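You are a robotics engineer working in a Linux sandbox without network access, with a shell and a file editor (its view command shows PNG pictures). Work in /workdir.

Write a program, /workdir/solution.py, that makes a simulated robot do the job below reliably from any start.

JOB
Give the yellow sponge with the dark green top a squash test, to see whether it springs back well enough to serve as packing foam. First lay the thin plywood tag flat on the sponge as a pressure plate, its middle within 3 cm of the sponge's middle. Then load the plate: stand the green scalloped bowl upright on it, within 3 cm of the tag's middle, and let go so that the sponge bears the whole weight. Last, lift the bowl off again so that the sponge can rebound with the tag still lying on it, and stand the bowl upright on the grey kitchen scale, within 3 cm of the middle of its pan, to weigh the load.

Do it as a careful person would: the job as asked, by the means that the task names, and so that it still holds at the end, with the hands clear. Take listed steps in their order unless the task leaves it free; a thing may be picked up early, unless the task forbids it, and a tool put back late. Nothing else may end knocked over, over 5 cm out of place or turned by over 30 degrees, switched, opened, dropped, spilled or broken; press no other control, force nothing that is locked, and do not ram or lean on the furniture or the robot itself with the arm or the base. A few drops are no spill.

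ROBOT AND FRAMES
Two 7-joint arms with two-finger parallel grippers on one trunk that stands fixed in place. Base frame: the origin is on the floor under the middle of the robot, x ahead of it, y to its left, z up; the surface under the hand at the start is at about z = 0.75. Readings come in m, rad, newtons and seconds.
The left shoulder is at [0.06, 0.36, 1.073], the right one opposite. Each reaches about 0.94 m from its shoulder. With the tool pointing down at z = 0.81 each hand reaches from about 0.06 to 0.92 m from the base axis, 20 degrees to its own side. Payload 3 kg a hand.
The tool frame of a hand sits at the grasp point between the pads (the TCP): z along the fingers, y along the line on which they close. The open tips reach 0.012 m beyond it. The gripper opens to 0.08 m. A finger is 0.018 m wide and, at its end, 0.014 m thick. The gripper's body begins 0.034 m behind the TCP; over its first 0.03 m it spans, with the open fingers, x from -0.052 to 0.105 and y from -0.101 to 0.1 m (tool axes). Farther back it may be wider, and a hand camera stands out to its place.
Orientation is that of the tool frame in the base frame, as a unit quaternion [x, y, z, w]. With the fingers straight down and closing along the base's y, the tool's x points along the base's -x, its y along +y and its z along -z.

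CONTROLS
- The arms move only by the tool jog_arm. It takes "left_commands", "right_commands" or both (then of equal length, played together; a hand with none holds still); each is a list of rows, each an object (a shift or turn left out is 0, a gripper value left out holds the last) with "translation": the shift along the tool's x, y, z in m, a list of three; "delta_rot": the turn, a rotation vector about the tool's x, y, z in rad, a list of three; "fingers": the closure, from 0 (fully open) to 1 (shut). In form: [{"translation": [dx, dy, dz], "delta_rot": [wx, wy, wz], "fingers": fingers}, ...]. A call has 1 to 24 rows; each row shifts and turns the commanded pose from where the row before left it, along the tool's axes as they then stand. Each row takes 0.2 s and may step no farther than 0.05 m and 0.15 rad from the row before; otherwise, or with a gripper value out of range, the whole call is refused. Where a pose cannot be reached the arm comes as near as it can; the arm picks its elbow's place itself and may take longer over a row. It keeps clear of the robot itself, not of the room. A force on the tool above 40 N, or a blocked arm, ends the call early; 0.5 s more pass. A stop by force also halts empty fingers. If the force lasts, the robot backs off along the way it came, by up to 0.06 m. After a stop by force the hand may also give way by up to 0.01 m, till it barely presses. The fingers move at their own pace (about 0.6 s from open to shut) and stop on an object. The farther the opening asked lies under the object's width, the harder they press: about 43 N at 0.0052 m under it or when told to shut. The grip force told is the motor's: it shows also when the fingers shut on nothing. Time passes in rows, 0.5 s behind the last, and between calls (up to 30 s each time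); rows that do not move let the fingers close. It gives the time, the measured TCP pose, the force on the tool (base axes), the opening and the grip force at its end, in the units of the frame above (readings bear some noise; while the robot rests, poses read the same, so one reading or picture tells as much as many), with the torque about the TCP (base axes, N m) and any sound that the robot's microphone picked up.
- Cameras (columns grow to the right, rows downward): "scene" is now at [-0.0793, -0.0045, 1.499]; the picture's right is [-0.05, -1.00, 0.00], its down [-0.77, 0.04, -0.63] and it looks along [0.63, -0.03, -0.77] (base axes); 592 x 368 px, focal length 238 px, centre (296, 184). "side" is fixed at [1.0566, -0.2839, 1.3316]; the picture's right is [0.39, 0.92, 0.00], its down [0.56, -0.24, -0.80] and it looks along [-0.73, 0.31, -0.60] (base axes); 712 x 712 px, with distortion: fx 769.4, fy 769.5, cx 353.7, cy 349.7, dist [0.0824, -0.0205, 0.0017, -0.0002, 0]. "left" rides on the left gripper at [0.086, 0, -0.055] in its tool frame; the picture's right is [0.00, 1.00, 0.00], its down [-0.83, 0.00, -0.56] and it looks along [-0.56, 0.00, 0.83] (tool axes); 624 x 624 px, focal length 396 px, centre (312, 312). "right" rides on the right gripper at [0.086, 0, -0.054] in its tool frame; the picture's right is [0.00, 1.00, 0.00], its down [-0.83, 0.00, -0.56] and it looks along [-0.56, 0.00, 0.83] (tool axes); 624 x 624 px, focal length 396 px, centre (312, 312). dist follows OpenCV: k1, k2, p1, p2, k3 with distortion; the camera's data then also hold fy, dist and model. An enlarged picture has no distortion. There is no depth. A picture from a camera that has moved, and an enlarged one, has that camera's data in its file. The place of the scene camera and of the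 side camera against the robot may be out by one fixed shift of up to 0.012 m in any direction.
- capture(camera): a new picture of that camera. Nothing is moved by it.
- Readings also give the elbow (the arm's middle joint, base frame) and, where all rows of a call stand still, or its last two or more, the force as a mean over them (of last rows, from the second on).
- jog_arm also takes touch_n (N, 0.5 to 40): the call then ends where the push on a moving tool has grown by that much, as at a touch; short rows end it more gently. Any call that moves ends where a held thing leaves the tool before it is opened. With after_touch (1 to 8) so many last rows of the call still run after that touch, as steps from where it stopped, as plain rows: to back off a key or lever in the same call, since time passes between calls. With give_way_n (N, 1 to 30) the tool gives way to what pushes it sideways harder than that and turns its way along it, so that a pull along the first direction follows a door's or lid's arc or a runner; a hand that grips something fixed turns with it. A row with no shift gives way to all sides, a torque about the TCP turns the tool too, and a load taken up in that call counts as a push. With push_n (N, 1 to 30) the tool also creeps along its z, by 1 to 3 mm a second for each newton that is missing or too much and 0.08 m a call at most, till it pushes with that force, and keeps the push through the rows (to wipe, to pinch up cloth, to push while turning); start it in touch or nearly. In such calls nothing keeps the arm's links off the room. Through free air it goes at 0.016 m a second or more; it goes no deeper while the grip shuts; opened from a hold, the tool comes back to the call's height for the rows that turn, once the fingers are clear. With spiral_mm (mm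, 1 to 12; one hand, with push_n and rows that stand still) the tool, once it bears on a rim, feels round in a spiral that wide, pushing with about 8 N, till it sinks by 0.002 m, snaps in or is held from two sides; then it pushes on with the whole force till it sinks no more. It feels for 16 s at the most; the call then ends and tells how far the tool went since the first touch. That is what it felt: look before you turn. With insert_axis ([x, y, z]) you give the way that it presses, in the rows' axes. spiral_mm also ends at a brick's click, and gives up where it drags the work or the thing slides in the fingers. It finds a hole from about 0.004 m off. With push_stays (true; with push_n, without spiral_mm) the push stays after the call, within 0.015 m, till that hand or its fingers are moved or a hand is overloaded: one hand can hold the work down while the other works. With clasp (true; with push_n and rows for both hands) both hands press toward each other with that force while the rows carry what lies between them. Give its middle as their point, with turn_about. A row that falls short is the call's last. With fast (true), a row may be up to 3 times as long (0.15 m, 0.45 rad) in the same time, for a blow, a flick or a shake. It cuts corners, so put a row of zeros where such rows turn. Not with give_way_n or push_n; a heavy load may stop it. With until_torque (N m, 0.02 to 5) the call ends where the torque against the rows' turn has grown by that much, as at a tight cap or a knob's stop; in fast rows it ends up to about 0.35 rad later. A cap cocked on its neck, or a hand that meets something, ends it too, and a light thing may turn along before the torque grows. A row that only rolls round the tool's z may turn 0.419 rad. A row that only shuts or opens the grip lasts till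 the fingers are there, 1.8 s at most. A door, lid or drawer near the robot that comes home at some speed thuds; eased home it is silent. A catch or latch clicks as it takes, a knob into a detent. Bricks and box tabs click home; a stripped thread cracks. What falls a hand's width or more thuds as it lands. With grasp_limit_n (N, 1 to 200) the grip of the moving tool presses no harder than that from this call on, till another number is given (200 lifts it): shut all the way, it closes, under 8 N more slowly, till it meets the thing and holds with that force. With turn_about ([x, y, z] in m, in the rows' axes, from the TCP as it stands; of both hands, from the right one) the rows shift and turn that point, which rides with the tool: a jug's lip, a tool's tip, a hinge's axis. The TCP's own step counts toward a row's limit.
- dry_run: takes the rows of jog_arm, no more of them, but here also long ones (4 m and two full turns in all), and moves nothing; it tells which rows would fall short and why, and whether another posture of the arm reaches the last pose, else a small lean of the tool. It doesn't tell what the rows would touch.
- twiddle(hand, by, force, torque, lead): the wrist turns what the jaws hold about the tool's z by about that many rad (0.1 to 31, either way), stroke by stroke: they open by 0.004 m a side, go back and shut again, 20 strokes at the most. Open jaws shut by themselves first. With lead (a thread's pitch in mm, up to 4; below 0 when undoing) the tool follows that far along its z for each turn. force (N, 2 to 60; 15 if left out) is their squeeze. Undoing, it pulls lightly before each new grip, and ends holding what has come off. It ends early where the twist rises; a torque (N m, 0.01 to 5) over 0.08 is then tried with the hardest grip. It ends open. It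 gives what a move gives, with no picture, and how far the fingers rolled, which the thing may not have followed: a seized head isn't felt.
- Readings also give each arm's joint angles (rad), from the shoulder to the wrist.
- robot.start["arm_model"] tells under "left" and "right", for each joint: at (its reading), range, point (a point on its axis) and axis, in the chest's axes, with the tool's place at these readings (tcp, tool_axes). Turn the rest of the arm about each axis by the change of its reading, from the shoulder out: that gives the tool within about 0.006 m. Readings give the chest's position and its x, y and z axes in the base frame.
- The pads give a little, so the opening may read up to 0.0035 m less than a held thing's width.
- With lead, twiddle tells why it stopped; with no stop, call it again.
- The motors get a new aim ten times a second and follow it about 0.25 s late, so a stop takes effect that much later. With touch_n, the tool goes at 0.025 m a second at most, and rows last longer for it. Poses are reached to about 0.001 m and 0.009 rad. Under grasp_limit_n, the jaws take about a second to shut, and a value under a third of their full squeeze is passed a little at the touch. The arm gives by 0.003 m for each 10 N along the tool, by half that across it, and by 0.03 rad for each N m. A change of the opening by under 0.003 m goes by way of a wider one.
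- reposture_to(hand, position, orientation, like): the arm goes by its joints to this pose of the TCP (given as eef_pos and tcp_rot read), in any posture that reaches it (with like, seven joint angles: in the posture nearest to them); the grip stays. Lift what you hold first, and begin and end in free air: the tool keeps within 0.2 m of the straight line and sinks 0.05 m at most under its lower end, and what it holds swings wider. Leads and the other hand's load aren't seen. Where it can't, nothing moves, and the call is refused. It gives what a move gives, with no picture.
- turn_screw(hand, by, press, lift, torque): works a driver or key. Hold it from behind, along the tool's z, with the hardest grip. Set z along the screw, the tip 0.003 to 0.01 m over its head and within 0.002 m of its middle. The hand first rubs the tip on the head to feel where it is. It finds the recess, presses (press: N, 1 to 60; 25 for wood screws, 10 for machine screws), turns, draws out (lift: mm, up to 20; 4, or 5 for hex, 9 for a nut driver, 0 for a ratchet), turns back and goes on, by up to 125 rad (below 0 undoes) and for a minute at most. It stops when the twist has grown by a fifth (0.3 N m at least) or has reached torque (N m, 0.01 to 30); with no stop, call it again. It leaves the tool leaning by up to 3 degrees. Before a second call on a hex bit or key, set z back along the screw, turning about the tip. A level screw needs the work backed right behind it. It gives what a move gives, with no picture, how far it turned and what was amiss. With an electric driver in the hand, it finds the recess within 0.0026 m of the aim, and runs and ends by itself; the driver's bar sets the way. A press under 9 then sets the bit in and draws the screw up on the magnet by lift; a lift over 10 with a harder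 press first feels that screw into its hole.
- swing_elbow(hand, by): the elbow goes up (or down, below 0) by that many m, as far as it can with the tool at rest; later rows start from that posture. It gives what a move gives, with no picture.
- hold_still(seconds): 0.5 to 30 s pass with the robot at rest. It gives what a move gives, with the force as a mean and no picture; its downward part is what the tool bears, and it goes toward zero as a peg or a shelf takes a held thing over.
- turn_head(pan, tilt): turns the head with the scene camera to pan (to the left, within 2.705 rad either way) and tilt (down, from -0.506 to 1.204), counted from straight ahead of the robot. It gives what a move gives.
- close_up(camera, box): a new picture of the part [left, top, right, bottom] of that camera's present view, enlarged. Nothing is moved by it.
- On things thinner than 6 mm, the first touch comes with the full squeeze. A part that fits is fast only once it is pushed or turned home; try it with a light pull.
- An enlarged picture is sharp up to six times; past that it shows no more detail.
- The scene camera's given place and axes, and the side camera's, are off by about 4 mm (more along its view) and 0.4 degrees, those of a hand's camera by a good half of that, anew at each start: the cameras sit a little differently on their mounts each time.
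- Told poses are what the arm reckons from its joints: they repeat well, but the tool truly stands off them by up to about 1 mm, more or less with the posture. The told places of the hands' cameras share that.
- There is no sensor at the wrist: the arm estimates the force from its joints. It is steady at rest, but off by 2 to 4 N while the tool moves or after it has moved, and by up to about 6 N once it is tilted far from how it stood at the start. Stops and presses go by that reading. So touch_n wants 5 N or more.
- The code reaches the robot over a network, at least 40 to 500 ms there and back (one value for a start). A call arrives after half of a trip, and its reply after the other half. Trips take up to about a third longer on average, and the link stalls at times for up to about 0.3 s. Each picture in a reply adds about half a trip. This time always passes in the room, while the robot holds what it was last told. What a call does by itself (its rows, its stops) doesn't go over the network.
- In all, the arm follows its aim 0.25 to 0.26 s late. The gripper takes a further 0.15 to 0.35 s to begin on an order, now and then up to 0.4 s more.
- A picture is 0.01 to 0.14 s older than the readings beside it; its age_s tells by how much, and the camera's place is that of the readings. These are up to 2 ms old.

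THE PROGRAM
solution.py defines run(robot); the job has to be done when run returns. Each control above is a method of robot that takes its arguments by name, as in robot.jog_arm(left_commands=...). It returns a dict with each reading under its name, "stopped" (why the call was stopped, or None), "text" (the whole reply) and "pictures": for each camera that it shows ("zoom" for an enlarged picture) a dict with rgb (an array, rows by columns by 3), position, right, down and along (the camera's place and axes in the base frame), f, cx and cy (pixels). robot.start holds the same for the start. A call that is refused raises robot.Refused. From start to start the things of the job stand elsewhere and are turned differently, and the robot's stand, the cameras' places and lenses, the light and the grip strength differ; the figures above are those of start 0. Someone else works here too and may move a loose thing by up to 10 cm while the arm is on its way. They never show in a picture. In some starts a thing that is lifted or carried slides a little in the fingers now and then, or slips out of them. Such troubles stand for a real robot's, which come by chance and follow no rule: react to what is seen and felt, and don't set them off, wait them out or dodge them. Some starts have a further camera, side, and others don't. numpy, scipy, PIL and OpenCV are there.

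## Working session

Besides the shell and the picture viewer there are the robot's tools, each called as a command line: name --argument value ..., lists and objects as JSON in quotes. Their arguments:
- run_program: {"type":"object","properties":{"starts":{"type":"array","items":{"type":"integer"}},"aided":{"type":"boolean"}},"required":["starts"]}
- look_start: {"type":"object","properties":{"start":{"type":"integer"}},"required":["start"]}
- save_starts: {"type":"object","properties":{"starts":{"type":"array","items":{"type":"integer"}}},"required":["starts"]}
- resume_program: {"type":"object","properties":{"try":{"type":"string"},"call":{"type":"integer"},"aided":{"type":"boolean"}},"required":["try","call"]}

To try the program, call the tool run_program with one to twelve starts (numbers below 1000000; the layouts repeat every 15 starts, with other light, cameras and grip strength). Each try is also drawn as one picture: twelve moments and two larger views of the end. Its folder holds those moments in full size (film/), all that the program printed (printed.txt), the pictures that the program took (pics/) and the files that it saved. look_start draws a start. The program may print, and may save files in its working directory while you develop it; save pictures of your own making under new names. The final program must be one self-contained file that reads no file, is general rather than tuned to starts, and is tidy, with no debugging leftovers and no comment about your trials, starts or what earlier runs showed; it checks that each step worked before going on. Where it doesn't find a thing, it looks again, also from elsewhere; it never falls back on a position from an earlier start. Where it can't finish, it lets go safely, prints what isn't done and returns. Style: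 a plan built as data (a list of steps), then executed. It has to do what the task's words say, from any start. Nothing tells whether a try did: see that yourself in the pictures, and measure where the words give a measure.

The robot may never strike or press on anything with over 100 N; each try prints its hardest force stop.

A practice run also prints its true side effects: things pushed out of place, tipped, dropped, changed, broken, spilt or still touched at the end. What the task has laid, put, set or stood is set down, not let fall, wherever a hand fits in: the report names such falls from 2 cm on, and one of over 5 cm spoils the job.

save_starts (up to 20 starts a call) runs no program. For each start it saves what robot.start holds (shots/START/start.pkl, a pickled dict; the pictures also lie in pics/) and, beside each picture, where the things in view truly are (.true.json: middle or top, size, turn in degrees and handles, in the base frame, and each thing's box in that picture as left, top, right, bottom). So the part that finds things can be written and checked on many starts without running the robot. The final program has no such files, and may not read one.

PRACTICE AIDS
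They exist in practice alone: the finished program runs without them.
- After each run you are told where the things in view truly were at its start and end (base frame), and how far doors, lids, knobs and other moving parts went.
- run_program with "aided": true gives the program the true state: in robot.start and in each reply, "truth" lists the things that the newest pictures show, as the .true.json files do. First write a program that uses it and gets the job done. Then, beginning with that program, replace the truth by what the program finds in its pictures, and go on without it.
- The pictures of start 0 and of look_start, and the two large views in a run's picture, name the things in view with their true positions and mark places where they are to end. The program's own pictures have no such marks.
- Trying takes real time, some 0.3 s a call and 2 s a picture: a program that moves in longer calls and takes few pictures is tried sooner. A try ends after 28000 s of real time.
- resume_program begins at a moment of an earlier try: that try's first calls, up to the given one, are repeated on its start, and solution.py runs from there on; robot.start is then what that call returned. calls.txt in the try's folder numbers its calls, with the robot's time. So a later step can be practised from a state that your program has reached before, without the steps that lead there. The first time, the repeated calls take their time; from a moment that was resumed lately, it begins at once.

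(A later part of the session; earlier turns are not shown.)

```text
truly, at the start (base frame, m): plywood gift tag middle [0.337, 0.135, 0.751], turned 90.0 degrees; sponge middle [0.413, -0.09, 0.766]; green scalloped bowl middle [0.571, 0.037, 0.775], turned 13.0 degrees; kitchen scale pan top [0.618, -0.15, 0.768], turned -90.0 degrees; glue remover spray trigger middle [0.343, -0.33, 0.93], turned to -0.0 degrees (shut 0.0, open 20.0); beaded wire bangle middle [0.43, 0.24, 0.753], turned 90.0 degrees; toggles drawer middle [0.389, -0.449, 0.884], slid to 0.0 (shut 0.0, open 0.11); glue remover spray middle [0.37, -0.315, 0.862], turned 30.0 degrees; pink bead strand middle [0.573, 0.332, 0.759]; measuring jug middle [0.65, -0.39, 0.822], turned -70.0 degrees; jewellery box lid middle [0.405, 0.41, 0.806], turned to -0.0 degrees (shut 0.0, open 100.0); wood beads drawer middle [0.389, -0.449, 0.828], slid to 0.0 (shut 0.0, open 0.11); kitchen scale tare button middle [0.514, -0.205, 0.769], slid to -0.0 (shut 0.0, open 0.002); walnut jewellery box middle [0.405, 0.41, 0.775], turned 90.0 degrees; kitchen scale middle [0.6, -0.15, 0.759], turned -90.0 degrees; repairs drawer middle [0.389, -0.449, 0.772], slid to 0.0 (shut 0.0, open 0.11)
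truly, at the end (base frame, m): plywood gift tag middle [0.411, -0.089, 0.784], turned 60.0 degrees; sponge middle [0.413, -0.09, 0.766]; green scalloped bowl middle [0.617, -0.15, 0.793], turned 15.0 degrees; kitchen scale pan top [0.618, -0.15, 0.768], turned -90.0 degrees; toggles drawer middle [0.389, -0.449, 0.884], slid to 0.0 (shut 0.0, open 0.11); glue remover spray trigger middle [0.343, -0.33, 0.93], turned to -0.0 degrees (shut 0.0, open 20.0); steel hoops drawer middle [0.389, -0.556, 0.884], slid to 0.0 (shut 0.0, open 0.11); wood beads drawer middle [0.389, -0.449, 0.828], slid to 0.0 (shut 0.0, open 0.11); jewellery box lid middle [0.405, 0.41, 0.806], turned to -0.0 degrees (shut 0.0, open 100.0); glue remover spray middle [0.37, -0.315, 0.862], turned 30.0 degrees; star charms drawer middle [0.389, -0.664, 0.884], slid to 0.0 (shut 0.0, open 0.11); findings chest middle [0.385, -0.61, 0.837], turned 90.0 degrees; repairs drawer middle [0.389, -0.449, 0.772], slid to 0.0 (shut 0.0, open 0.11); measuring jug middle [0.65, -0.39, 0.822], turned -70.0 degrees; walnut jewellery box middle [0.405, 0.41, 0.775], turned 90.0 degrees; blue bead strand middle [0.581, 0.477, 0.76]
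truly, parts that move: glue remover spray trigger turns from 0 (shut) to 20 (open) degrees: -0 at the start, -0 to -0 on the way, -0 at the end; toggles drawer slides from 0 (shut) to 110 (open) mm: 0 at the start, 0 to 0 on the way, 0 at the end; jewellery box lid turns from 0 (shut) to 100 (open) degrees: -0 at the start, -0 to -0 on the way, -0 at the end; wood beads drawer slides from 0 (shut) to 110 (open) mm: 0 at the start, 0 to 0 on the way, 0 at the end; kitchen scale tare button slides from 0 (shut) to 2 (open) mm: -0 at the start, -0 to -0 on the way, -0 at the end; repairs drawer slides from 0 (shut) to 110 (open) mm: 0 at the start, 0 to 0 on the way, 0 at the end; brass wire drawer slides from 0 (shut) to 110 (open) mm: 0 at the start, 0 to 0 on the way, 0 at the end; waxed cord drawer slides from 0 (shut) to 110 (open) mm: 0 at the start, 0 to 0 on the way, 0 at the end
done: find the four things
done: lay the tag on the sponge
done: stand the bowl on the tag
done: let the sponge bear the bowl
done: stand the bowl on the scale
done: see that the tag still lies on the sponge
done: take the hands clear

start 11896: the program ran to its end; ended at 121 s after 84 calls; force stops 0; side effects: none; picture: runs/051_start11896/film.png
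truly, at the start (base frame, m): plywood gift tag middle [0.525, 0.193, 0.751], turned 90.0 degrees; sponge middle [0.425, 0.135, 0.766]; green scalloped bowl middle [0.639, 0.225, 0.775], turned -177.0 degrees; kitchen scale pan top [0.568, -0.1, 0.768], turned -90.0 degrees; kitchen scale tare button middle [0.464, -0.155, 0.769], slid to -0.0 (shut 0.0, open 0.002); kitchen scale middle [0.55, -0.1, 0.759], turned -90.0 degrees; glue remover spray trigger middle [0.294, -0.28, 0.93], turned to -0.0 degrees (shut 0.0, open 20.0); glue remover spray middle [0.32, -0.265, 0.862], turned 30.0 degrees; pink bead strand middle [0.523, 0.382, 0.759]; peach bead strand middle [0.706, -0.052, 0.759]; green bead strand middle [0.696, -0.132, 0.758]; peach bead strand middle [0.708, -0.041, 0.757]; peach bead strand middle [0.713, -0.035, 0.757]; ash gem box middle [0.611, 0.46, 0.769], turned 91.0 degrees; peach bead strand middle [0.722, -0.03, 0.757]; green bead strand middle [0.707, -0.149, 0.756]
truly, at the end (base frame, m): plywood gift tag middle [0.421, 0.138, 0.784], turned 78.0 degrees; sponge middle [0.424, 0.135, 0.766]; green scalloped bowl middle [0.562, -0.088, 0.793], turned -165.0 degrees; kitchen scale pan top [0.568, -0.1, 0.768], turned -90.0 degrees; toggles drawer middle [0.339, -0.399, 0.884], slid to 0.0 (shut 0.0, open 0.11); steel hoops drawer middle [0.339, -0.506, 0.884], slid to 0.0 (shut 0.0, open 0.11); glue remover spray trigger middle [0.294, -0.28, 0.93], turned to -0.0 degrees (shut 0.0, open 20.0); star charms drawer middle [0.339, -0.614, 0.884], slid to 0.0 (shut 0.0, open 0.11); jewellery box lid middle [0.355, 0.46, 0.806], turned to -0.0 degrees (shut 0.0, open 100.0); findings chest middle [0.335, -0.56, 0.837], turned 90.0 degrees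; measuring jug middle [0.6, -0.34, 0.822], turned -70.0 degrees; glue remover spray middle [0.32, -0.265, 0.862], turned 30.0 degrees; walnut jewellery box middle [0.355, 0.46, 0.775], turned 90.0 degrees; repairs drawer middle [0.339, -0.399, 0.772], slid to 0.0 (shut 0.0, open 0.11); pink bead strand middle [0.523, 0.382, 0.759]; blue bead strand middle [0.531, 0.527, 0.76]
truly, parts that move: kitchen scale tare button slides from 0 (shut) to 2 (open) mm: -0 at the start, -0 to -0 on the way, -0 at the end; glue remover spray trigger turns from 0 (shut) to 20 (open) degrees: -0 at the start, -0 to -0 on the way, -0 at the end; jewellery box lid turns from 0 (shut) to 100 (open) degrees: -0 at the start, -0 to -0 on the way, -0 at the end; repairs drawer slides from 0 (shut) to 110 (open) mm: 0 at the start, 0 to 0 on the way, 0 at the end; toggles drawer slides from 0 (shut) to 110 (open) mm: 0 at the start, 0 to 0 on the way, 0 at the end; steel hoops drawer slides from 0 (shut) to 110 (open) mm: 0 at the start, 0 to 0 on the way, 0 at the end; star charms drawer slides from 0 (shut) to 110 (open) mm: 0 at the start, 0 to 0 on the way, 0 at the end
done: find the four things
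done: lay the tag on the sponge
setback: the bowl has moved
done: stand the bowl on the tag
done: let the sponge bear the bowl
done: stand the bowl on the scale
done: see that the tag still lies on the sponge
done: take the hands clear

start 11957: the program ran to its end; ended at 93 s after 65 calls; force stops 0; side effects: none; picture: runs/051_start11957/film.png
truly, at the start (base frame, m): plywood gift tag middle [0.525, 0.049, 0.751], turned 90.0 degrees; sponge middle [0.376, 0.085, 0.766]; green scalloped bowl middle [0.623, 0.219, 0.775], turned 18.0 degrees; kitchen scale pan top [0.618, -0.1, 0.768], turned -90.0 degrees; measuring jug middle [0.65, -0.34, 0.822], turned -70.0 degrees; glue remover spray trigger middle [0.344, -0.28, 0.93], turned to -0.0 degrees (shut 0.0, open 20.0); kitchen scale tare button middle [0.514, -0.155, 0.769], slid to -0.0 (shut 0.0, open 0.002); kitchen scale middle [0.6, -0.1, 0.759], turned -90.0 degrees; glue remover spray middle [0.37, -0.265, 0.862], turned 30.0 degrees; pink bead strand middle [0.573, 0.382, 0.759]; green bead strand middle [0.746, -0.132, 0.758]; ash gem box middle [0.661, 0.46, 0.769], turned 91.0 degrees; green bead strand middle [0.757, -0.149, 0.756]; jewellery box lid middle [0.405, 0.46, 0.806], turned to -0.0 degrees (shut 0.0, open 100.0); beaded wire bangle middle [0.43, 0.29, 0.753], turned 90.0 degrees; blue bead strand middle [0.581, 0.527, 0.76]
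truly, at the end (base frame, m): plywood gift tag middle [0.375, 0.092, 0.784], turned 90.0 degrees; sponge middle [0.376, 0.085, 0.766]; green scalloped bowl middle [0.618, -0.102, 0.793], turned 15.0 degrees; kitchen scale pan top [0.618, -0.1, 0.768], turned -90.0 degrees; toggles drawer middle [0.389, -0.399, 0.884], slid to 0.0 (shut 0.0, open 0.11); steel hoops drawer middle [0.389, -0.506, 0.884], slid to 0.0 (shut 0.0, open 0.11); glue remover spray trigger middle [0.344, -0.28, 0.93], turned to -0.0 degrees (shut 0.0, open 20.0); star charms drawer middle [0.389, -0.614, 0.884], slid to 0.0 (shut 0.0, open 0.11); findings chest middle [0.385, -0.56, 0.837], turned 90.0 degrees; jewellery box lid middle [0.405, 0.46, 0.806], turned to -0.0 degrees (shut 0.0, open 100.0); glue remover spray middle [0.37, -0.265, 0.862], turned 30.0 degrees; repairs drawer middle [0.389, -0.399, 0.772], slid to 0.0 (shut 0.0, open 0.11); walnut jewellery box middle [0.405, 0.46, 0.775], turned 90.0 degrees; measuring jug middle [0.65, -0.34, 0.822], turned -70.0 degrees; pink bead strand middle [0.573, 0.382, 0.759]; blue bead strand middle [0.581, 0.527, 0.76]
truly, parts that move: glue remover spray trigger turns from 0 (shut) to 20 (open) degrees: -0 at the start, -0 to -0 on the way, -0 at the end; kitchen scale tare button slides from 0 (shut) to 2 (open) mm: -0 at the start, -0 to -0 on the way, -0 at the end; jewellery box lid turns from 0 (shut) to 100 (open) degrees: -0 at the start, -0 to -0 on the way, -0 at the end; repairs drawer slides from 0 (shut) to 110 (open) mm: 0 at the start, 0 to 0 on the way, 0 at the end; toggles drawer slides from 0 (shut) to 110 (open) mm: 0 at the start, 0 to 0 on the way, 0 at the end; steel hoops drawer slides from 0 (shut) to 110 (open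) mm: 0 at the start, 0 to 0 on the way, 0 at the end; star charms drawer slides from 0 (shut) to 110 (open) mm: 0 at the start, 0 to 0 on the way, 0 at the end
done: find the four things
done: lay the tag on the sponge
done: stand the bowl on the tag
done: let the sponge bear the bowl
done: stand the bowl on the scale
done: see that the tag still lies on the sponge
done: take the hands clear

start 12018: the program ran to its end; ended at 116 s after 65 calls; force stops 0; side effects: none; picture: runs/051_start12018/film.png
truly, at the start (base frame, m): plywood gift tag middle [0.406, 0.053, 0.751], turned 90.0 degrees; sponge middle [0.345, -0.185, 0.766]; green scalloped bowl middle [0.584, 0.102, 0.775], turned -45.0 degrees; kitchen scale pan top [0.618, -0.15, 0.768], turned -90.0 degrees; glue remover spray trigger middle [0.344, -0.33, 0.93], turned to -0.0 degrees (shut 0.0, open 20.0); kitchen scale tare button middle [0.514, -0.205, 0.769], slid to -0.0 (shut 0.0, open 0.002); glue remover spray middle [0.37, -0.315, 0.862], turned 30.0 degrees; kitchen scale middle [0.6, -0.15, 0.759], turned -90.0 degrees; measuring jug middle [0.65, -0.39, 0.822], turned -70.0 degrees; toggles drawer middle [0.389, -0.449, 0.884], slid to 0.0 (shut 0.0, open 0.11); pink bead strand middle [0.573, 0.332, 0.759]; rose pearl strand middle [0.814, 0.247, 0.759]; wood beads drawer middle [0.389, -0.449, 0.828], slid to 0.0 (shut 0.0, open 0.11); heart print bead middle [0.819, 0.071, 0.756], turned 100.0 degrees; ash gem box middle [0.661, 0.41, 0.769], turned 91.0 degrees; gold heart bead middle [0.755, 0.012, 0.756], turned -100.0 degrees
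truly, at the end (base frame, m): plywood gift tag middle [0.344, -0.185, 0.784], turned 79.0 degrees; sponge middle [0.345, -0.185, 0.766]; green scalloped bowl middle [0.649, -0.144, 0.793], turned -45.0 degrees; kitchen scale pan top [0.618, -0.15, 0.768], turned -90.0 degrees; toggles drawer middle [0.389, -0.449, 0.884], slid to 0.0 (shut 0.0, open 0.11); glue remover spray trigger middle [0.344, -0.33, 0.93], turned to -0.0 degrees (shut 0.0, open 20.0); steel hoops drawer middle [0.389, -0.556, 0.884], slid to 0.0 (shut 0.0, open 0.11); wood beads drawer middle [0.389, -0.449, 0.828], slid to 0.0 (shut 0.0, open 0.11); jewellery box lid middle [0.405, 0.41, 0.806], turned to -0.0 degrees (shut 0.0, open 100.0); brass wire drawer middle [0.389, -0.556, 0.828], slid to 0.0 (shut 0.0, open 0.11); glue remover spray middle [0.37, -0.315, 0.862], turned 30.0 degrees; star charms drawer middle [0.389, -0.664, 0.884], slid to 0.0 (shut 0.0, open 0.11); findings chest middle [0.385, -0.61, 0.837], turned 90.0 degrees; repairs drawer middle [0.389, -0.449, 0.772], slid to 0.0 (shut 0.0, open 0.11); walnut jewellery box middle [0.405, 0.41, 0.775], turned 90.0 degrees; measuring jug middle [0.65, -0.39, 0.822], turned -70.0 degrees
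truly, parts that move: glue remover spray trigger turns from 0 (shut) to 20 (open) degrees: -0 at the start, -0 to -0 on the way, -0 at the end; kitchen scale tare button slides from 0 (shut) to 2 (open) mm: -0 at the start, -0 to -0 on the way, -0 at the end; toggles drawer slides from 0 (shut) to 110 (open) mm: 0 at the start, 0 to 0 on the way, 0 at the end; wood beads drawer slides from 0 (shut) to 110 (open) mm: 0 at the start, 0 to 0 on the way, 0 at the end; jewellery box lid turns from 0 (shut) to 100 (open) degrees: -0 at the start, -0 to -0 on the way, -0 at the end; repairs drawer slides from 0 (shut) to 110 (open) mm: 0 at the start, 0 to 0 on the way, 0 at the end; steel hoops drawer slides from 0 (shut) to 110 (open) mm: 0 at the start, 0 to 0 on the way, 0 at the end; brass wire drawer slides from 0 (shut) to 110 (open) mm: 0 at the start, 0 to 0 on the way, 0 at the end
done: find the four things
done: lay the tag on the sponge
done: stand the bowl on the tag
done: let the sponge bear the bowl
done: stand the bowl on the scale
done: see that the tag still lies on the sponge
done: take the hands clear

start 12079: the program ran to its end; ended at 92 s after 65 calls; force stops 0; side effects: none; picture: runs/051_start12079/film.png
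truly, at the start (base frame, m): plywood gift tag middle [0.468, -0.002, 0.751], turned 90.0 degrees; sponge middle [0.333, -0.056, 0.766]; green scalloped bowl middle [0.601, 0.213, 0.775], turned 102.0 degrees; kitchen scale pan top [0.568, -0.15, 0.768], turned -90.0 degrees; measuring jug middle [0.6, -0.39, 0.822], turned -70.0 degrees; pink bead strand middle [0.523, 0.332, 0.759]; green bead strand middle [0.696, -0.182, 0.758]; green bead strand middle [0.707, -0.199, 0.756]; kitchen scale middle [0.55, -0.15, 0.759], turned -90.0 degrees; kitchen scale tare button middle [0.464, -0.205, 0.769], slid to -0.0 (shut 0.0, open 0.002); peach bead strand middle [0.706, -0.102, 0.759]; beaded wire bangle middle [0.38, 0.24, 0.753], turned 90.0 degrees; peach bead strand middle [0.708, -0.091, 0.757]; peach bead strand middle [0.713, -0.085, 0.757]; ash gem box middle [0.611, 0.41, 0.769], turned 91.0 degrees; peach bead strand middle [0.722, -0.08, 0.757]
truly, at the end (base frame, m): plywood gift tag middle [0.333, -0.056, 0.784], turned 114.0 degrees; sponge middle [0.333, -0.056, 0.766]; green scalloped bowl middle [0.57, -0.149, 0.793], turned 105.0 degrees; kitchen scale pan top [0.568, -0.15, 0.768], turned -90.0 degrees; toggles drawer middle [0.339, -0.449, 0.884], slid to 0.0 (shut 0.0, open 0.11); glue remover spray trigger middle [0.294, -0.33, 0.93], turned to -0.0 degrees (shut 0.0, open 20.0); steel hoops drawer middle [0.339, -0.556, 0.884], slid to 0.0 (shut 0.0, open 0.11); jewellery box lid middle [0.355, 0.41, 0.806], turned to -0.0 degrees (shut 0.0, open 100.0); brass wire drawer middle [0.339, -0.556, 0.828], slid to 0.0 (shut 0.0, open 0.11); measuring jug middle [0.6, -0.39, 0.822], turned -70.0 degrees; glue remover spray middle [0.32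, -0.315, 0.862], turned 30.0 degrees; findings chest middle [0.335, -0.61, 0.837], turned 90.0 degrees; blue bead strand middle [0.531, 0.477, 0.76]; walnut jewellery box middle [0.355, 0.41, 0.775], turned 90.0 degrees; pink bead strand middle [0.523, 0.332, 0.759]; waxed cord drawer middle [0.339, -0.664, 0.828], slid to 0.0 (shut 0.0, open 0.11)
truly, parts that move: kitchen scale tare button slides from 0 (shut) to 2 (open) mm: -0 at the start, -0 to -0 on the way, -0 at the end; tweezer arm turns from 0 (shut) to 8 (open) degrees: -0 at the start, -0 to -0 on the way, -0 at the end; glue remover spray trigger turns from 0 (shut) to 20 (open) degrees: -0 at the start, -0 to -0 on the way, -0 at the end; jewellery box lid turns from 0 (shut) to 100 (open) degrees: -0 at the start, -0 to -0 on the way, -0 at the end; repairs drawer slides from 0 (shut) to 110 (open) mm: 0 at the start, 0 to 0 on the way, 0 at the end; toggles drawer slides from 0 (shut) to 110 (open) mm: 0 at the start, 0 to 0 on the way, 0 at the end; steel hoops drawer slides from 0 (shut) to 110 (open) mm: 0 at the start, 0 to 0 on the way, 0 at the end; brass wire drawer slides from 0 (shut) to 110 (open) mm: 0 at the start, 0 to 0 on the way, 0 at the end
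done: find the four things
done: lay the tag on the sponge
done: stand the bowl on the tag
done: let the sponge bear the bowl
done: stand the bowl on the scale
done: see that the tag still lies on the sponge
done: take the hands clear

start 12140: the program ran to its end; ended at 121 s after 89 calls; force stops 0; side effects: none; picture: runs/051_start12140/film.png
truly, at the start (base frame, m): plywood gift tag middle [0.632, 0.14, 0.751], turned 90.0 degrees; sponge middle [0.46, 0.126, 0.766]; green scalloped bowl middle [0.624, 0.273, 0.775], turned -96.0 degrees; kitchen scale pan top [0.618, -0.1, 0.768], turned -90.0 degrees; kitchen scale tare button middle [0.514, -0.155, 0.769], slid to -0.0 (shut 0.0, open 0.002); glue remover spray trigger middle [0.343, -0.28, 0.93], turned to -0.0 degrees (shut 0.0, open 20.0); kitchen scale middle [0.6, -0.1, 0.759], turned -90.0 degrees; glue remover spray middle [0.37, -0.265, 0.862], turned 30.0 degrees; beaded wire bangle middle [0.43, 0.29, 0.753], turned 90.0 degrees; pink bead strand middle [0.573, 0.382, 0.759]; jewellery box lid middle [0.405, 0.46, 0.806], turned to -0.0 degrees (shut 0.0, open 100.0); walnut jewellery box middle [0.405, 0.46, 0.775], turned 90.0 degrees; ash gem box middle [0.661, 0.46, 0.769], turned 91.0 degrees; toggles drawer middle [0.389, -0.399, 0.884], slid to 0.0 (shut 0.0, open 0.11); measuring jug middle [0.65, -0.34, 0.822], turned -70.0 degrees; green bead strand middle [0.746, -0.133, 0.758]
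truly, at the end (base frame, m): plywood gift tag middle [0.46, 0.126, 0.784], turned 65.0 degrees; sponge middle [0.46, 0.126, 0.766]; green scalloped bowl middle [0.619, -0.1, 0.793], turned -77.0 degrees; kitchen scale pan top [0.618, -0.1, 0.768], turned -90.0 degrees; toggles drawer middle [0.389, -0.399, 0.884], slid to 0.0 (shut 0.0, open 0.11); steel hoops drawer middle [0.389, -0.506, 0.884], slid to 0.0 (shut 0.0, open 0.11); glue remover spray trigger middle [0.343, -0.28, 0.93], turned to -0.0 degrees (shut 0.0, open 20.0); star charms drawer middle [0.389, -0.614, 0.884], slid to 0.0 (shut 0.0, open 0.11); wood beads drawer middle [0.389, -0.399, 0.828], slid to 0.0 (shut 0.0, open 0.11); findings chest middle [0.385, -0.56, 0.837], turned 90.0 degrees; jewellery box lid middle [0.405, 0.46, 0.806], turned to -0.0 degrees (shut 0.0, open 100.0); glue remover spray middle [0.37, -0.265, 0.862], turned 30.0 degrees; repairs drawer middle [0.389, -0.399, 0.772], slid to 0.0 (shut 0.0, open 0.11); walnut jewellery box middle [0.405, 0.46, 0.775], turned 90.0 degrees; tags drawer middle [0.389, -0.506, 0.772], slid to 0.0 (shut 0.0, open 0.11); measuring jug middle [0.65, -0.34, 0.822], turned -70.0 degrees
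truly, parts that move: kitchen scale tare button slides from 0 (shut) to 2 (open) mm: -0 at the start, -0 to -0 on the way, -0 at the end; glue remover spray trigger turns from 0 (shut) to 20 (open) degrees: -0 at the start, -0 to -0 on the way, -0 at the end; jewellery box lid turns from 0 (shut) to 100 (open) degrees: -0 at the start, -0 to -0 on the way, -0 at the end; toggles drawer slides from 0 (shut) to 110 (open) mm: 0 at the start, 0 to 0 on the way, 0 at the end; wood beads drawer slides from 0 (shut) to 110 (open) mm: 0 at the start, 0 to 0 on the way, 0 at the end; repairs drawer slides from 0 (shut) to 110 (open) mm: 0 at the start, 0 to 0 on the way, 0 at the end; tags drawer slides from 0 (shut) to 110 (open) mm: 0 at the start, 0 to 0 on the way, 0 at the end; steel hoops drawer slides from 0 (shut) to 110 (open) mm: 0 at the start, 0 to 0 on the way, 0 at the end
done: find the four things
done: lay the tag on the sponge
setback: the bowl slipped out of the fingers
done: stand the bowl on the tag
done: let the sponge bear the bowl
done: stand the bowl on the scale
done: see that the tag still lies on the sponge
done: take the hands clear
```

```bash
cd /workdir; ls; wc -l src/*.py; ls runs | tail -20; ls runs/051_start11652; head -c 3000 runs/051_start11652/printed.txt
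```

```text
__pycache__
aside_solution.py
build.sh
core.py
cs.py
cs2.py
cs3.py
data.py
dev_solution.py
devlib.py
drop_solution.py
dropn.txt
drops.json
ev.py
fall_solution.py
falls.json
hook_solution.py
lg.sh
lg2.sh
mont.py
peek_solution.py
pics
rect_view.py
reg.py
rough.py
runs
shots
slides.py
solution.py
solution_v3.py.txt
solution_v4.py.txt
solution_v5.py.txt
solution_v6.py.txt
solution_v7.py.txt
spill_solution.py
src
src_v1
src_v2
src_v3
src_v4
src_v5
src_v6
src_v7
start0
summ.py
t3.py
t4.py
t5.py
t6.py
tip_solution.py
tips.json
tl.py
tv.py
v
v1.py
v2.py
vl.py
vz.py
wrap.py
   20 src/a_head.py
  395 src/b_vision.py
   97 src/c_room.py
  150 src/d_arm.py
  649 src/e_job.py
 1311 total
047_start11225
048_start11225
049_start10737
049_start10920
049_start11164
049_start11225
049_start11286
050_start11225
051_start11469
051_start11530
051_start11591
051_start11652
051_start11713
051_start11774
051_start11835
051_start11896
051_start11957
051_start12018
051_start12079
051_start12140
calls.txt
film
film.png
pics
printed.txt
solution.py
done: find the four things
setback: the tag wasn't where it had been
setback: the tag offers no grip
setback: the tag offers no grip
setback: the tag offers no grip
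setback: the tag offers no grip
setback: the tag offers no grip
setback: the tag offers no grip
setback: the tag offers no grip
setback: the tag offers no grip
setback: the tag offers no grip
setback: the tag offers no grip
setback: the tag offers no grip
setback: the tag offers no grip
setback: the tag offers no grip
setback: the tag offers no grip
setback: the tag offers no grip
setback: the tag offers no grip
setback: the tag offers no grip
setback: the tag offers no grip
setback: the tag offers no grip
not done: lay the tag on the sponge; stand the bowl on the tag; let the sponge bear the bowl; stand the bowl on the scale; see that the tag still lies on the sponge
```

```bash
cd /workdir; cat src/a_head.py src/c_room.py
```

```text
"""Squash test of a sponge: tag on the sponge, bowl on the tag, then bowl on the scale.

Things are found in pictures by colour and then fitted by their outlines. The head camera
gives the overview, the hand camera the exact places. The plan at the end of this file is
a list of steps, each with a check of its result.
"""
from collections import Counter
from dataclasses import dataclass, replace
from itertools import product
from typing import Callable

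import cv2
import numpy as np
from scipy.spatial.transform import Rotation

TABLE = 0.75
WORK_AREA = ((0.16, 0.92), (-0.50, 0.56))
CELL = 0.004
UP = np.array([0.0, 0.0, 1.0])



# ---------------------------------------------------------------- room for the hand

TALL = 0.26
LEVELS = np.arange(0, 0.11, 0.004)


def disc(size):
    return cv2.getStructuringElement(cv2.MORPH_ELLIPSE, (size, size))


def clutter_heights(view, places):
    """For each cell of the table, how high something other than the job's things may stand there.

    One picture tells no heights, so all that is bulky counts as tall, and all that is thin as flat.
    Cells in front of the table's edge get a negative height.
    """
    light, tint = view.layers["light"], view.layers["tint"]
    sharp = np.abs(light - cv2.GaussianBlur(light, (0, 0), 1.5)) > 0.035
    beside_edge = cv2.dilate(sharp.astype(np.uint8), disc(15)) > 0
    busy = (sharp | (tint > 0.2) | (beside_edge & (light < -0.42))).astype(np.uint8)
    busy = cv2.morphologyEx(busy, cv2.MORPH_CLOSE, disc(5))
    bare = cv2.morphologyEx(1 - busy, cv2.MORPH_OPEN, disc(11)).astype(np.float32)
    for model, pose in places.items():
        hull = cv2.convexHull(view.pixels(pose.place(model.body)).astype(np.int32))
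        cv2.fillConvexPoly(bare, hull, 1)
        cv2.polylines(bare, [hull], True, 1, 15)
    taken = (view.read(bare, view.pixels(grid_at(TABLE))) < 0.5).astype(np.uint8)
    pale = view.read("light", view.pixels(grid_at(TABLE))) > -0.3
    front_edge = np.argmax((pale & (taken == 0)).mean(1) > 0.3)
    taken[:front_edge + 3] = 0
    bulky = cv2.dilate(cv2.morphologyEx(taken, cv2.MORPH_OPEN, disc(9)), disc(3))
    heights = np.maximum(bulky * TALL, cv2.morphologyEx(taken, cv2.MORPH_OPEN, disc(3)) * 0.01)
    heights[:front_edge + 3] = -TABLE
    return heights


class Room:
    """The free space over the table, between the clutter and the given things."""

    def __init__(self, clutter, places):
        self.table = clutter >= 0
        heights = np.maximum(clutter, 0).astype(np.float32)
        for model, pose in places.items():
            body = pose.place(model.body)
            patch = np.zeros_like(heights)
            cv2.fillConvexPoly(patch, cv2.convexHull(cells_of(body)[:, ::-1].copy()),
                               body[:, 2].max() - TABLE)
            heights = np.maximum(heights, patch)
        self.low_things = cv2.dilate(heights * (heights < TALL / 2), disc(7))
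        self.distances = np.ones((len(LEVELS), *heights.shape), np.float32)
        for index, level in enumerate(LEVELS):
            taken = (heights > max(level - 0.002, 0.005)).astype(np.uint8)
            outside, inside = (cv2.distanceTransform(part, cv2.DIST_L2, 3) for part in (1 - taken, taken))
            self.distances[index] = np.minimum((outside - inside - 0.5) * CELL, 1.0)

    def around(self, points):
        """How far the points are, sideways, from anything that reaches up to their height."""
        if points[:, 2].min() < TABLE - 0.001:
            return points[:, 2].min() - TABLE
        level = np.clip((points[:, 2] - TABLE) // LEVELS[1], 0, len(LEVELS) - 1).astype(int)
        return float(self.distances[(level, *cells_of(points).T)].min())

    def from_tall(self, points):
        return float(self.distances[(-1, *cells_of(points).T)].min())

    def bars(self, aim, gap):
        """Whether the hand would be deeper in tall clutter than the map's generous outlines can account for."""
        return self.from_tall(aim.pose.place(hand_points(gap))) < -0.05

    def squeeze(self, start, goal):
        """How much nearer than is wanted the hand comes to something tall between two aims."""
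        hand = hand_points(OPEN)
        rooms = [self.from_tall(aim.pose.place(hand)) for aim in [start] + start.way_to(goal, 0.04, 0.3)]
        return max(0.0, min(0.015, rooms[0], rooms[-1]) - min(rooms))

    def over_table(self, points):
        return bool(self.table[tuple(cells_of(points).T)].all())

    def top_under(self, points):
        return TABLE + float(self.low_things[tuple(cells_of(points).T)].max())


def hand_points(gap):
    """Points on the outside of the hand, in its tool frame."""
    def sheet(xs, ys, z):
        return [(x, y, z) for x in np.linspace(*xs) for y in np.linspace(*ys)]

    points = (sheet((-0.03, 0.03, 4), (-0.101, 0.101, 13), -0.036)
              + sheet((-0.052, 0.105, 10), (-0.026, 0.026, 4), -0.034)
              + sheet((-0.055, 0.055, 5), (-0.055, 0.055, 5), -0.10))
    for side in (-1, 1):
        for z, thickness in ((0.012, 0.014), (-0.005, 0.018), (-0.02, 0.026)):
            points += sheet((-0.009, 0.009, 2), (side * gap / 2, side * (gap / 2 + thickness), 2), z)
    return np.array(points)
```

```bash
cd /workdir; cat src/e_job.py | head -340
```

```text
# ---------------------------------------------------------------- the job

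TRANSIT = TABLE + TALL + 0.03
HOVER = 0.13
NEAR = 0.05
TOLERANCE = 0.018
STRAY = 0.135
RESTS_ON = {SCALE: (), SPONGE: (), TAG: (SPONGE, SCALE), BOWL: (TAG, SPONGE, SCALE)}
BASES = {SCALE: (TABLE,), SPONGE: (TABLE,),
         TAG: (TABLE, TABLE + SCALE.height, TABLE + SPONGE.height),
         BOWL: (TABLE, TABLE + SCALE.height, TABLE + SPONGE.height + TAG.height)}


@dataclass(frozen=True)
class Hold:
    """A way to hold a thing: the TCP's offset from it along the hand's heading, and the grip.

    Where the thing leans, the fingers go deeper by `sink`, as it leaves room under it, and the hand
    rolls less by up to `give`, as the closing fingers turn the thing that far.
    """
    offset: tuple
    roll: float
    opening: float
    force: float
    gaps: tuple
    sink: float = 0.0
    give: float = 0.0
    drawback: float = 0.0

    def aim(self, pose, yaw):
        """Where the tool has to be for the thing at this pose, which may lean."""
        lean = Rotation.from_rotvec(np.cross(UP, pose.axes[:, 2]) / np.sinc(pose.tilt / np.pi)).as_matrix()
        tool = Aim(Pose.level(0, 0, 0, yaw).place(self.offset), yaw, self.roll).pose
        aim = Aim.of(Pose(pose.at + lean @ tool.at, lean @ tool.axes), yaw).backed(-self.sink * pose.leans)
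        limit = max(abs(self.roll), abs(aim.roll) - self.give)
        return replace(aim, roll=np.clip(aim.roll, -limit, limit))

    def origin(self, aim):
        """Where the held thing is when the tool is at this aim."""
        axes = aim.pose.axes @ Aim(aim.at, 0.0, self.roll).pose.axes.T
        return Pose(aim.at - axes @ self.offset, axes)

    def grips(self, gap):
        return self.gaps[0] < gap < self.gaps[1]


HOLDS = {
    TAG: [Hold((shift, 0, TIP + 0.0006), 0.0, opening, 25, (0.042, 0.051),
               sink=0.003, drawback=40 * abs(shift) + (opening < 0.07))
          for opening in (0.072, 0.06) for shift in (0, -0.012, 0.012, -0.024, 0.024)],
    BOWL: [Hold((0, side * 0.043, 0.043), side * 0.21, 0.036, 200, (0.0012, 0.012), sink=0.003, give=0.4)
           for side in (1, -1)],
}


@dataclass(frozen=True)
class Stance:
    """The hand at a thing's place: its aim, the room around it, and how awkward that is."""
    aim: Aim
    yaw: float
    room: float
    cost: float


@dataclass(frozen=True)
class Move:
    """How a thing is taken and put down."""
    model: Model
    hold: Hold
    take: Stance
    put: Stance


@dataclass(frozen=True)
class Stroke:
    """A level way of the fingertips, the shift that it gives the tag, and the headings for the hand."""
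    start: np.ndarray
    way: np.ndarray
    shift: np.ndarray
    yaws: np.ndarray


class Job:
    """The robot, what it knows of the things, and what it can do with them."""

    def __init__(self, robot):
        self.robot = robot
        self.readings = dict(robot.start)
        self.arms = [Arm(robot, self.readings, side) for side in ("left", "right")]
        self.places, self.sure_places = {}, {}
        self.clutter = np.zeros(GRID.shape[:2], np.float32)
        self.load = None
        self.touch_offset = 0.0
        self.failed_grips = 0
        self.drags_left = 3

    # ------------------------------------------------------------ looking

    def beneath(self, model, at):
        """The things that this one would rest on at this place."""
        return [base for base, pose in self.places.items() if base in RESTS_ON[model]
                and (np.abs((at - pose.at) @ pose.axes)[:2] < base.body.max(0)[:2]).all()]

    def ground(self, model, at):
        return max([TABLE] + [self.places[base].at[2] + base.height for base in self.beneath(model, at)])

    def region(self, view, model):
        """Where the thing can be: near its last sure place, or else between the clutter and within reach.

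        Without a sure place, what the view shows only at a grazing angle is left out.
        """
        if model in self.sure_places:
            return cells_near(self.sure_places[model].at, STRAY) & (self.clutter >= 0)
        in_reach = np.any([cells_near(arm.shoulder, arm.REACH) for arm in self.arms], 0)
        return (np.abs(self.clutter) < TALL / 2) & in_reach & cells_near(view.eye, 1.7 * (view.eye[2] - TABLE))

    def note(self, model, pose, sure=True):
        self.places[model] = pose
        if sure:
            self.sure_places[model] = pose

    def locate(self, view, model, wanted=True):
        """Looks for the thing in the view and notes its place; returns whether it was seen.

        A thing that isn't wanted is searched for only if its last place is in view.
        Far from that place, only a clear fit counts.
        """
        last, leeway = self.places.get(model), STRAY if wanted else 0.02
        view.boxes = {box: self.places[box] for box in (SPONGE, SCALE) if box in self.places}
        matches = view.find(model, BASES[model], self.region(view, model), last, wanted or view.shows(last.at))
        match = next((match for match in matches
                      if match.clear or last is None or apart(match.pose.at, last.at) < leeway), None)
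        if match is None:
            return False
        fitted = match.pose
        distance = np.linalg.norm(fitted.at - view.eye)
        leans = match.in_view > 0.6 and (fitted.leans if distance < 0.3 else model is BOWL and fitted.tilt > 0.5)
        may_hang = leans and model is TAG

        def misfit(pose):
            lowest = min(pose.place(model.body), key=lambda point: point[2]) if leans else pose.at
            unsupported = not may_hang and abs(self.ground(model, lowest) - lowest[2]) > 0.005
            return abs(pose.at[2] - fitted.at[2]) + 0.08 * distance * unsupported

        rest = view.prop if leans else view.settle
        self.note(model, min((rest(model, fitted, base) for base in BASES[model]), key=misfit), match.clear)
        return True

    def allow_for_slide(self, view):
        """Corrects the hold where the bowl has slid down in the fingers and so shows more of its rim.

        The slide is rated a little low, so that the bowl meets its base before it is let go.
        """
        hold = self.load.hold
        meant = hold.origin(self.arm.aim)
        match = view.fit(BOWL, replace(meant, at=meant.at - 0.006 * UP), reach=0.008)
        slide = meant.at[2] - match.pose.at[2] - 0.003
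        if match.good and match.in_view > 0.45 and slide > 0.002:
            self.load = replace(self.load, hold=replace(hold, offset=tuple(hold.offset + min(slide, 0.01) * UP)))

    def look(self, *wanted):
        """Looks with the hand camera; returns whether all the wanted things were seen."""
        view = View(self.robot.capture(camera=self.arm.side)["pictures"][self.arm.side])
        view.hide_fingers(self.arm.aim.pose, self.arm.gap)
        hidden = []
        if self.load:
            held = self.load.model
            if held is BOWL:
                self.allow_for_slide(view)
            view.hide(self.load.hold.origin(self.arm.aim).place(held.body * [1.1, 1.05, 1] - 0.002 * UP), 4)
            hidden.append(held)
        if BOWL in self.places and BOWL not in hidden:
            hidden += self.beneath(BOWL, self.places[BOWL].at)
        seen = {model for model in RESTS_ON
                if (model in wanted or model in self.places and model not in hidden)
                and self.locate(view, model, model in wanted)}
        return seen.issuperset(wanted)

    def overview(self):
        """The table as the head sees it, with the arms out of the way."""
        self.clear_hands()
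        self.readings.update(self.robot.turn_head(pan=0.0, tilt=0.9))
        picture = self.robot.capture(camera="scene")["pictures"]["scene"]
        corners = View(picture).pixels(np.array([[x, y, TABLE] for x in (0.22, 0.85) for y in (-0.45, 0.45)]))
        box = np.clip([corners.min(0), corners.max(0)], 0, picture["rgb"].shape[1::-1])
        zoom = self.robot.close_up(camera="scene", box=box.astype(int).ravel().tolist())
        return View(zoom["pictures"]["zoom"])

    def search(self, *wanted):
        """Looks for the things with the head, and then with the hand from several places."""
        view = self.overview()
        missing = [model for model in wanted if not self.locate(view, model)]
        for x, y, yaw in ((0.50, 0.15, 0.0), (0.50, -0.12, -0.6), (0.38, 0.0, -1.6), (0.62, 0.05, -1.6)):
            if missing:
                self.travel(Aim(np.array([x, self.arm.sign * y, TRANSIT]), self.arm.sign * yaw, pitch=0.3), OPEN)
                missing = [model for model in missing if not self.look(model)]
        for model in missing:
            self.sure_places.pop(model, None)
        if missing:
            raise Setback("can't see the " + ", the ".join(model.name for model in missing))
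        return view

    def survey(self, *things):
        self.clutter = clutter_heights(self.search(*things), self.places)

    def knows(self, *things):
        return all(model in self.places for model in things)

    def spot_on(self, base):
        """Where a thing's underside belongs on this base."""
        pose = self.places[base]
        return Pose.level(*pose.place([MIDDLE_TO_PAN if base is SCALE else 0, 0, base.height]), pose.yaw)

    def rests_on(self, model, base):
        pose, spot = self.places[model], self.spot_on(base).at
        return not pose.leans and apart(pose.at, spot) < TOLERANCE and abs(pose.at[2] - spot[2]) < 0.008

    # ------------------------------------------------------------ choosing grips and ways

    def room_without(self, *models):
        return Room(self.clutter, {model: pose for model, pose in self.places.items() if model not in models})

    def room_for(self, model, pose):
        """The room around the thing at this pose; what lies wholly under it is not in the hand's way."""
        under = [other for other, place in self.places.items()
                 if max((place.place(other.body) - pose.at) @ pose.axes[:, 2]) < 0.006]
        return self.room_without(model, *under, *self.beneath(model, pose.at))

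    def moves(self, arm, model, pose, spot):
        """The ways for this arm to take the thing at the pose and put it at the spot, the best first."""
        now = arm.aim
        room, room_at_spot = self.room_for(model, pose), self.room_for(model, spot)
        take_step, put_step = (np.pi / 12, np.pi / 12) if model.round else (np.pi, np.pi / 4)

        def stances(hold, space, place, step):
            hand = hand_points(hold.opening)
            for yaw in arm.yaws(place.at, 0 if model.round else place.yaw, step):
                aim = hold.aim(place, yaw)
                free = min(space.around(aim.pose.place(hand)),
                           space.from_tall(aim.backed(HOVER).pose.place(hand)) + 0.01)
                cramped = 150 * max(0.0, 0.03 - free) + 20 * (free < 0.004)
                askew = 0 if model.round else abs(np.sin(yaw - place.yaw))
                yield Stance(aim, yaw, free, cramped + 1.5 * askew + arm.strain(aim))

        def cost(move):
            take, put = move.take, move.put
            effort = 0.5 * abs(put.yaw - take.yaw) + 0.3 * abs(take.yaw - now.yaw) + abs(take.aim.roll - now.roll)
            return take.cost + put.cost + move.hold.drawback + effort

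        moves = [Move(model, hold, take, put) for hold in HOLDS[model] for take, put in
                 product(stances(hold, room, pose, take_step), stances(hold, room_at_spot, spot, put_step))]
        return sorted(sorted(moves, key=cost)[:20],
                      key=lambda move: cost(move) + 300 * room.squeeze(move.take.aim, move.put.aim))

    def choose(self, model, pose, spot):
        """The best way within reach; changes to the other arm where the present one has none."""
        for arm in sorted(self.arms, key=lambda arm: arm is not self.arm):
            for move in self.moves(arm, model, pose, spot)[:8]:
                take, put = move.take.aim, move.put.aim
                if arm.reaches(take.backed(HOVER), take, put, put.backed(HOVER)):
                    if arm is not self.arm:
                        self.arm.park()
                        self.arm = arm
                    return move
        self.failed_grips += 1
        self.search(model)
        raise Setback(f"no arm reaches both the {model.name} and its place")

    def travel(self, goal, gap):
        """Takes the empty hand to a raised aim, over the top of the clutter where that is in the way."""
        here, room = self.arm.aim, self.room_without()
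        if goal.at[2] < TRANSIT - 0.01 and room.bars(goal, gap):
            raise Setback("the clutter leaves no room for the hand")
        if here.is_near(goal):
            self.arm.move(goal, gap=gap)
        elif here.at[2] < TRANSIT - 0.01 and room.squeeze(here, goal) < 0.004:
            self.arm.move(here.at_height(max(here.at[2], goal.at[2])), goal, gap=gap)
        else:
            self.arm.move(here.at_height(max(here.at[2], TRANSIT)), goal.at_height(TRANSIT), goal, gap=gap)

    # ------------------------------------------------------------ getting the tag into the open

    def tag_is_caught(self, spot):
        """Whether the tag lies on the table, or leans, with too little room for the hand."""
        pose = self.places[TAG]
        return ((pose.leans or pose.at[2] < TABLE + 0.005)
                and self.moves(self.arm, TAG, pose, spot)[0].take.room < 0.004 + 0.008 * self.failed_grips)

    def slides(self, pose):
        """Strokes that drag the flat tag under the fingertips."""
        at = np.r_[pose.at[:2], TABLE + TAG.height + TIP]
        for length, heading in product((0.025, 0.04, 0.06, 0.08), np.radians(np.arange(0, 360, 30))):
            shift = Pose.level(0, 0, 0, heading).place([length, 0, 0])
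            yield Stroke(at, shift, shift, self.arm.yaws(at, pose.yaw, np.pi / 6))

    def pushes(self, pose):
        """Strokes that push the leaning tag along what it leans on, so that it comes off the end."""
        heading = np.arctan2(pose.axes[1, 2], pose.axes[0, 2])
        downhill, across, _ = Pose.level(0, 0, 0, heading).axes.T
        corners = pose.place(TAG.body)
        height = max(TABLE + 0.004, corners[:, 2].max() - 0.04) + TIP
        for length, way in product((0.05, 0.075, 0.1), (across, -across)):
            at = np.r_[(pose.at + 0.009 * downhill + (min((corners - pose.at) @ way) - 0.028) * way)[:2], height]
            yield Stroke(at, (length + 0.014) * way, length * way, self.arm.yaws(at, heading, np.pi / 2))

    def best_stroke(self, strokes):
        """The stroke that takes the tag to the freest place, and the hand's aim at its start."""
        pose, room = self.places[TAG], self.room_without(TAG)
        hold, shut = HOLDS[TAG][0], hand_points(0.0)
        opened, options = hand_points(hold.opening), []
        for stroke in strokes:
            way = [Pose.level(*(pose.at + share * stroke.shift)[:2], TABLE, pose.yaw) for share in (0.5, 1)]
            if not room.over_table(way[-1].place(TAG.body)):
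                continue
            for_tag = np.mean([min(0.012, room.around(step.place(TAG.body))) for step in way])
            for_grip = max(room.around(hold.aim(way[-1], yaw).pose.place(opened))
                           for yaw in self.arm.yaws(way[-1].at, pose.yaw, np.pi))
            for start in (Aim(stroke.start, yaw) for yaw in stroke.yaws):
                for_hand = min(room.around(start.shifted(share * stroke.way).pose.place(shut))
                               for share in (0, 0.5, 1))
                if pose.leans and for_hand < -0.001:
                    continue
                merit = 3 * for_tag + min(for_grip, 0.025) + 2 * min(for_hand, 0.02)
                effort = (0.1 * np.linalg.norm(stroke.shift) + 0.008 * self.arm.strain(start)
                          + 0.001 * abs(start.yaw - self.arm.aim.yaw))
                options.append((merit - effort, stroke, start))
        if not options:
            self.failed_grips = 0
            raise Setback("there is no room to move the tag")
        return max(options, key=lambda option: option[0])[1:]

    def free_tag(self):
        """Moves the tag into the open with the shut fingertips."""
        before = self.places[TAG]
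        stroke, start = self.best_stroke(self.pushes(before) if before.leans else self.slides(before))
        self.travel(start.raised(HOVER), 0.0)
        self.arm.move(start.raised(0.055))
        if before.leans:
```

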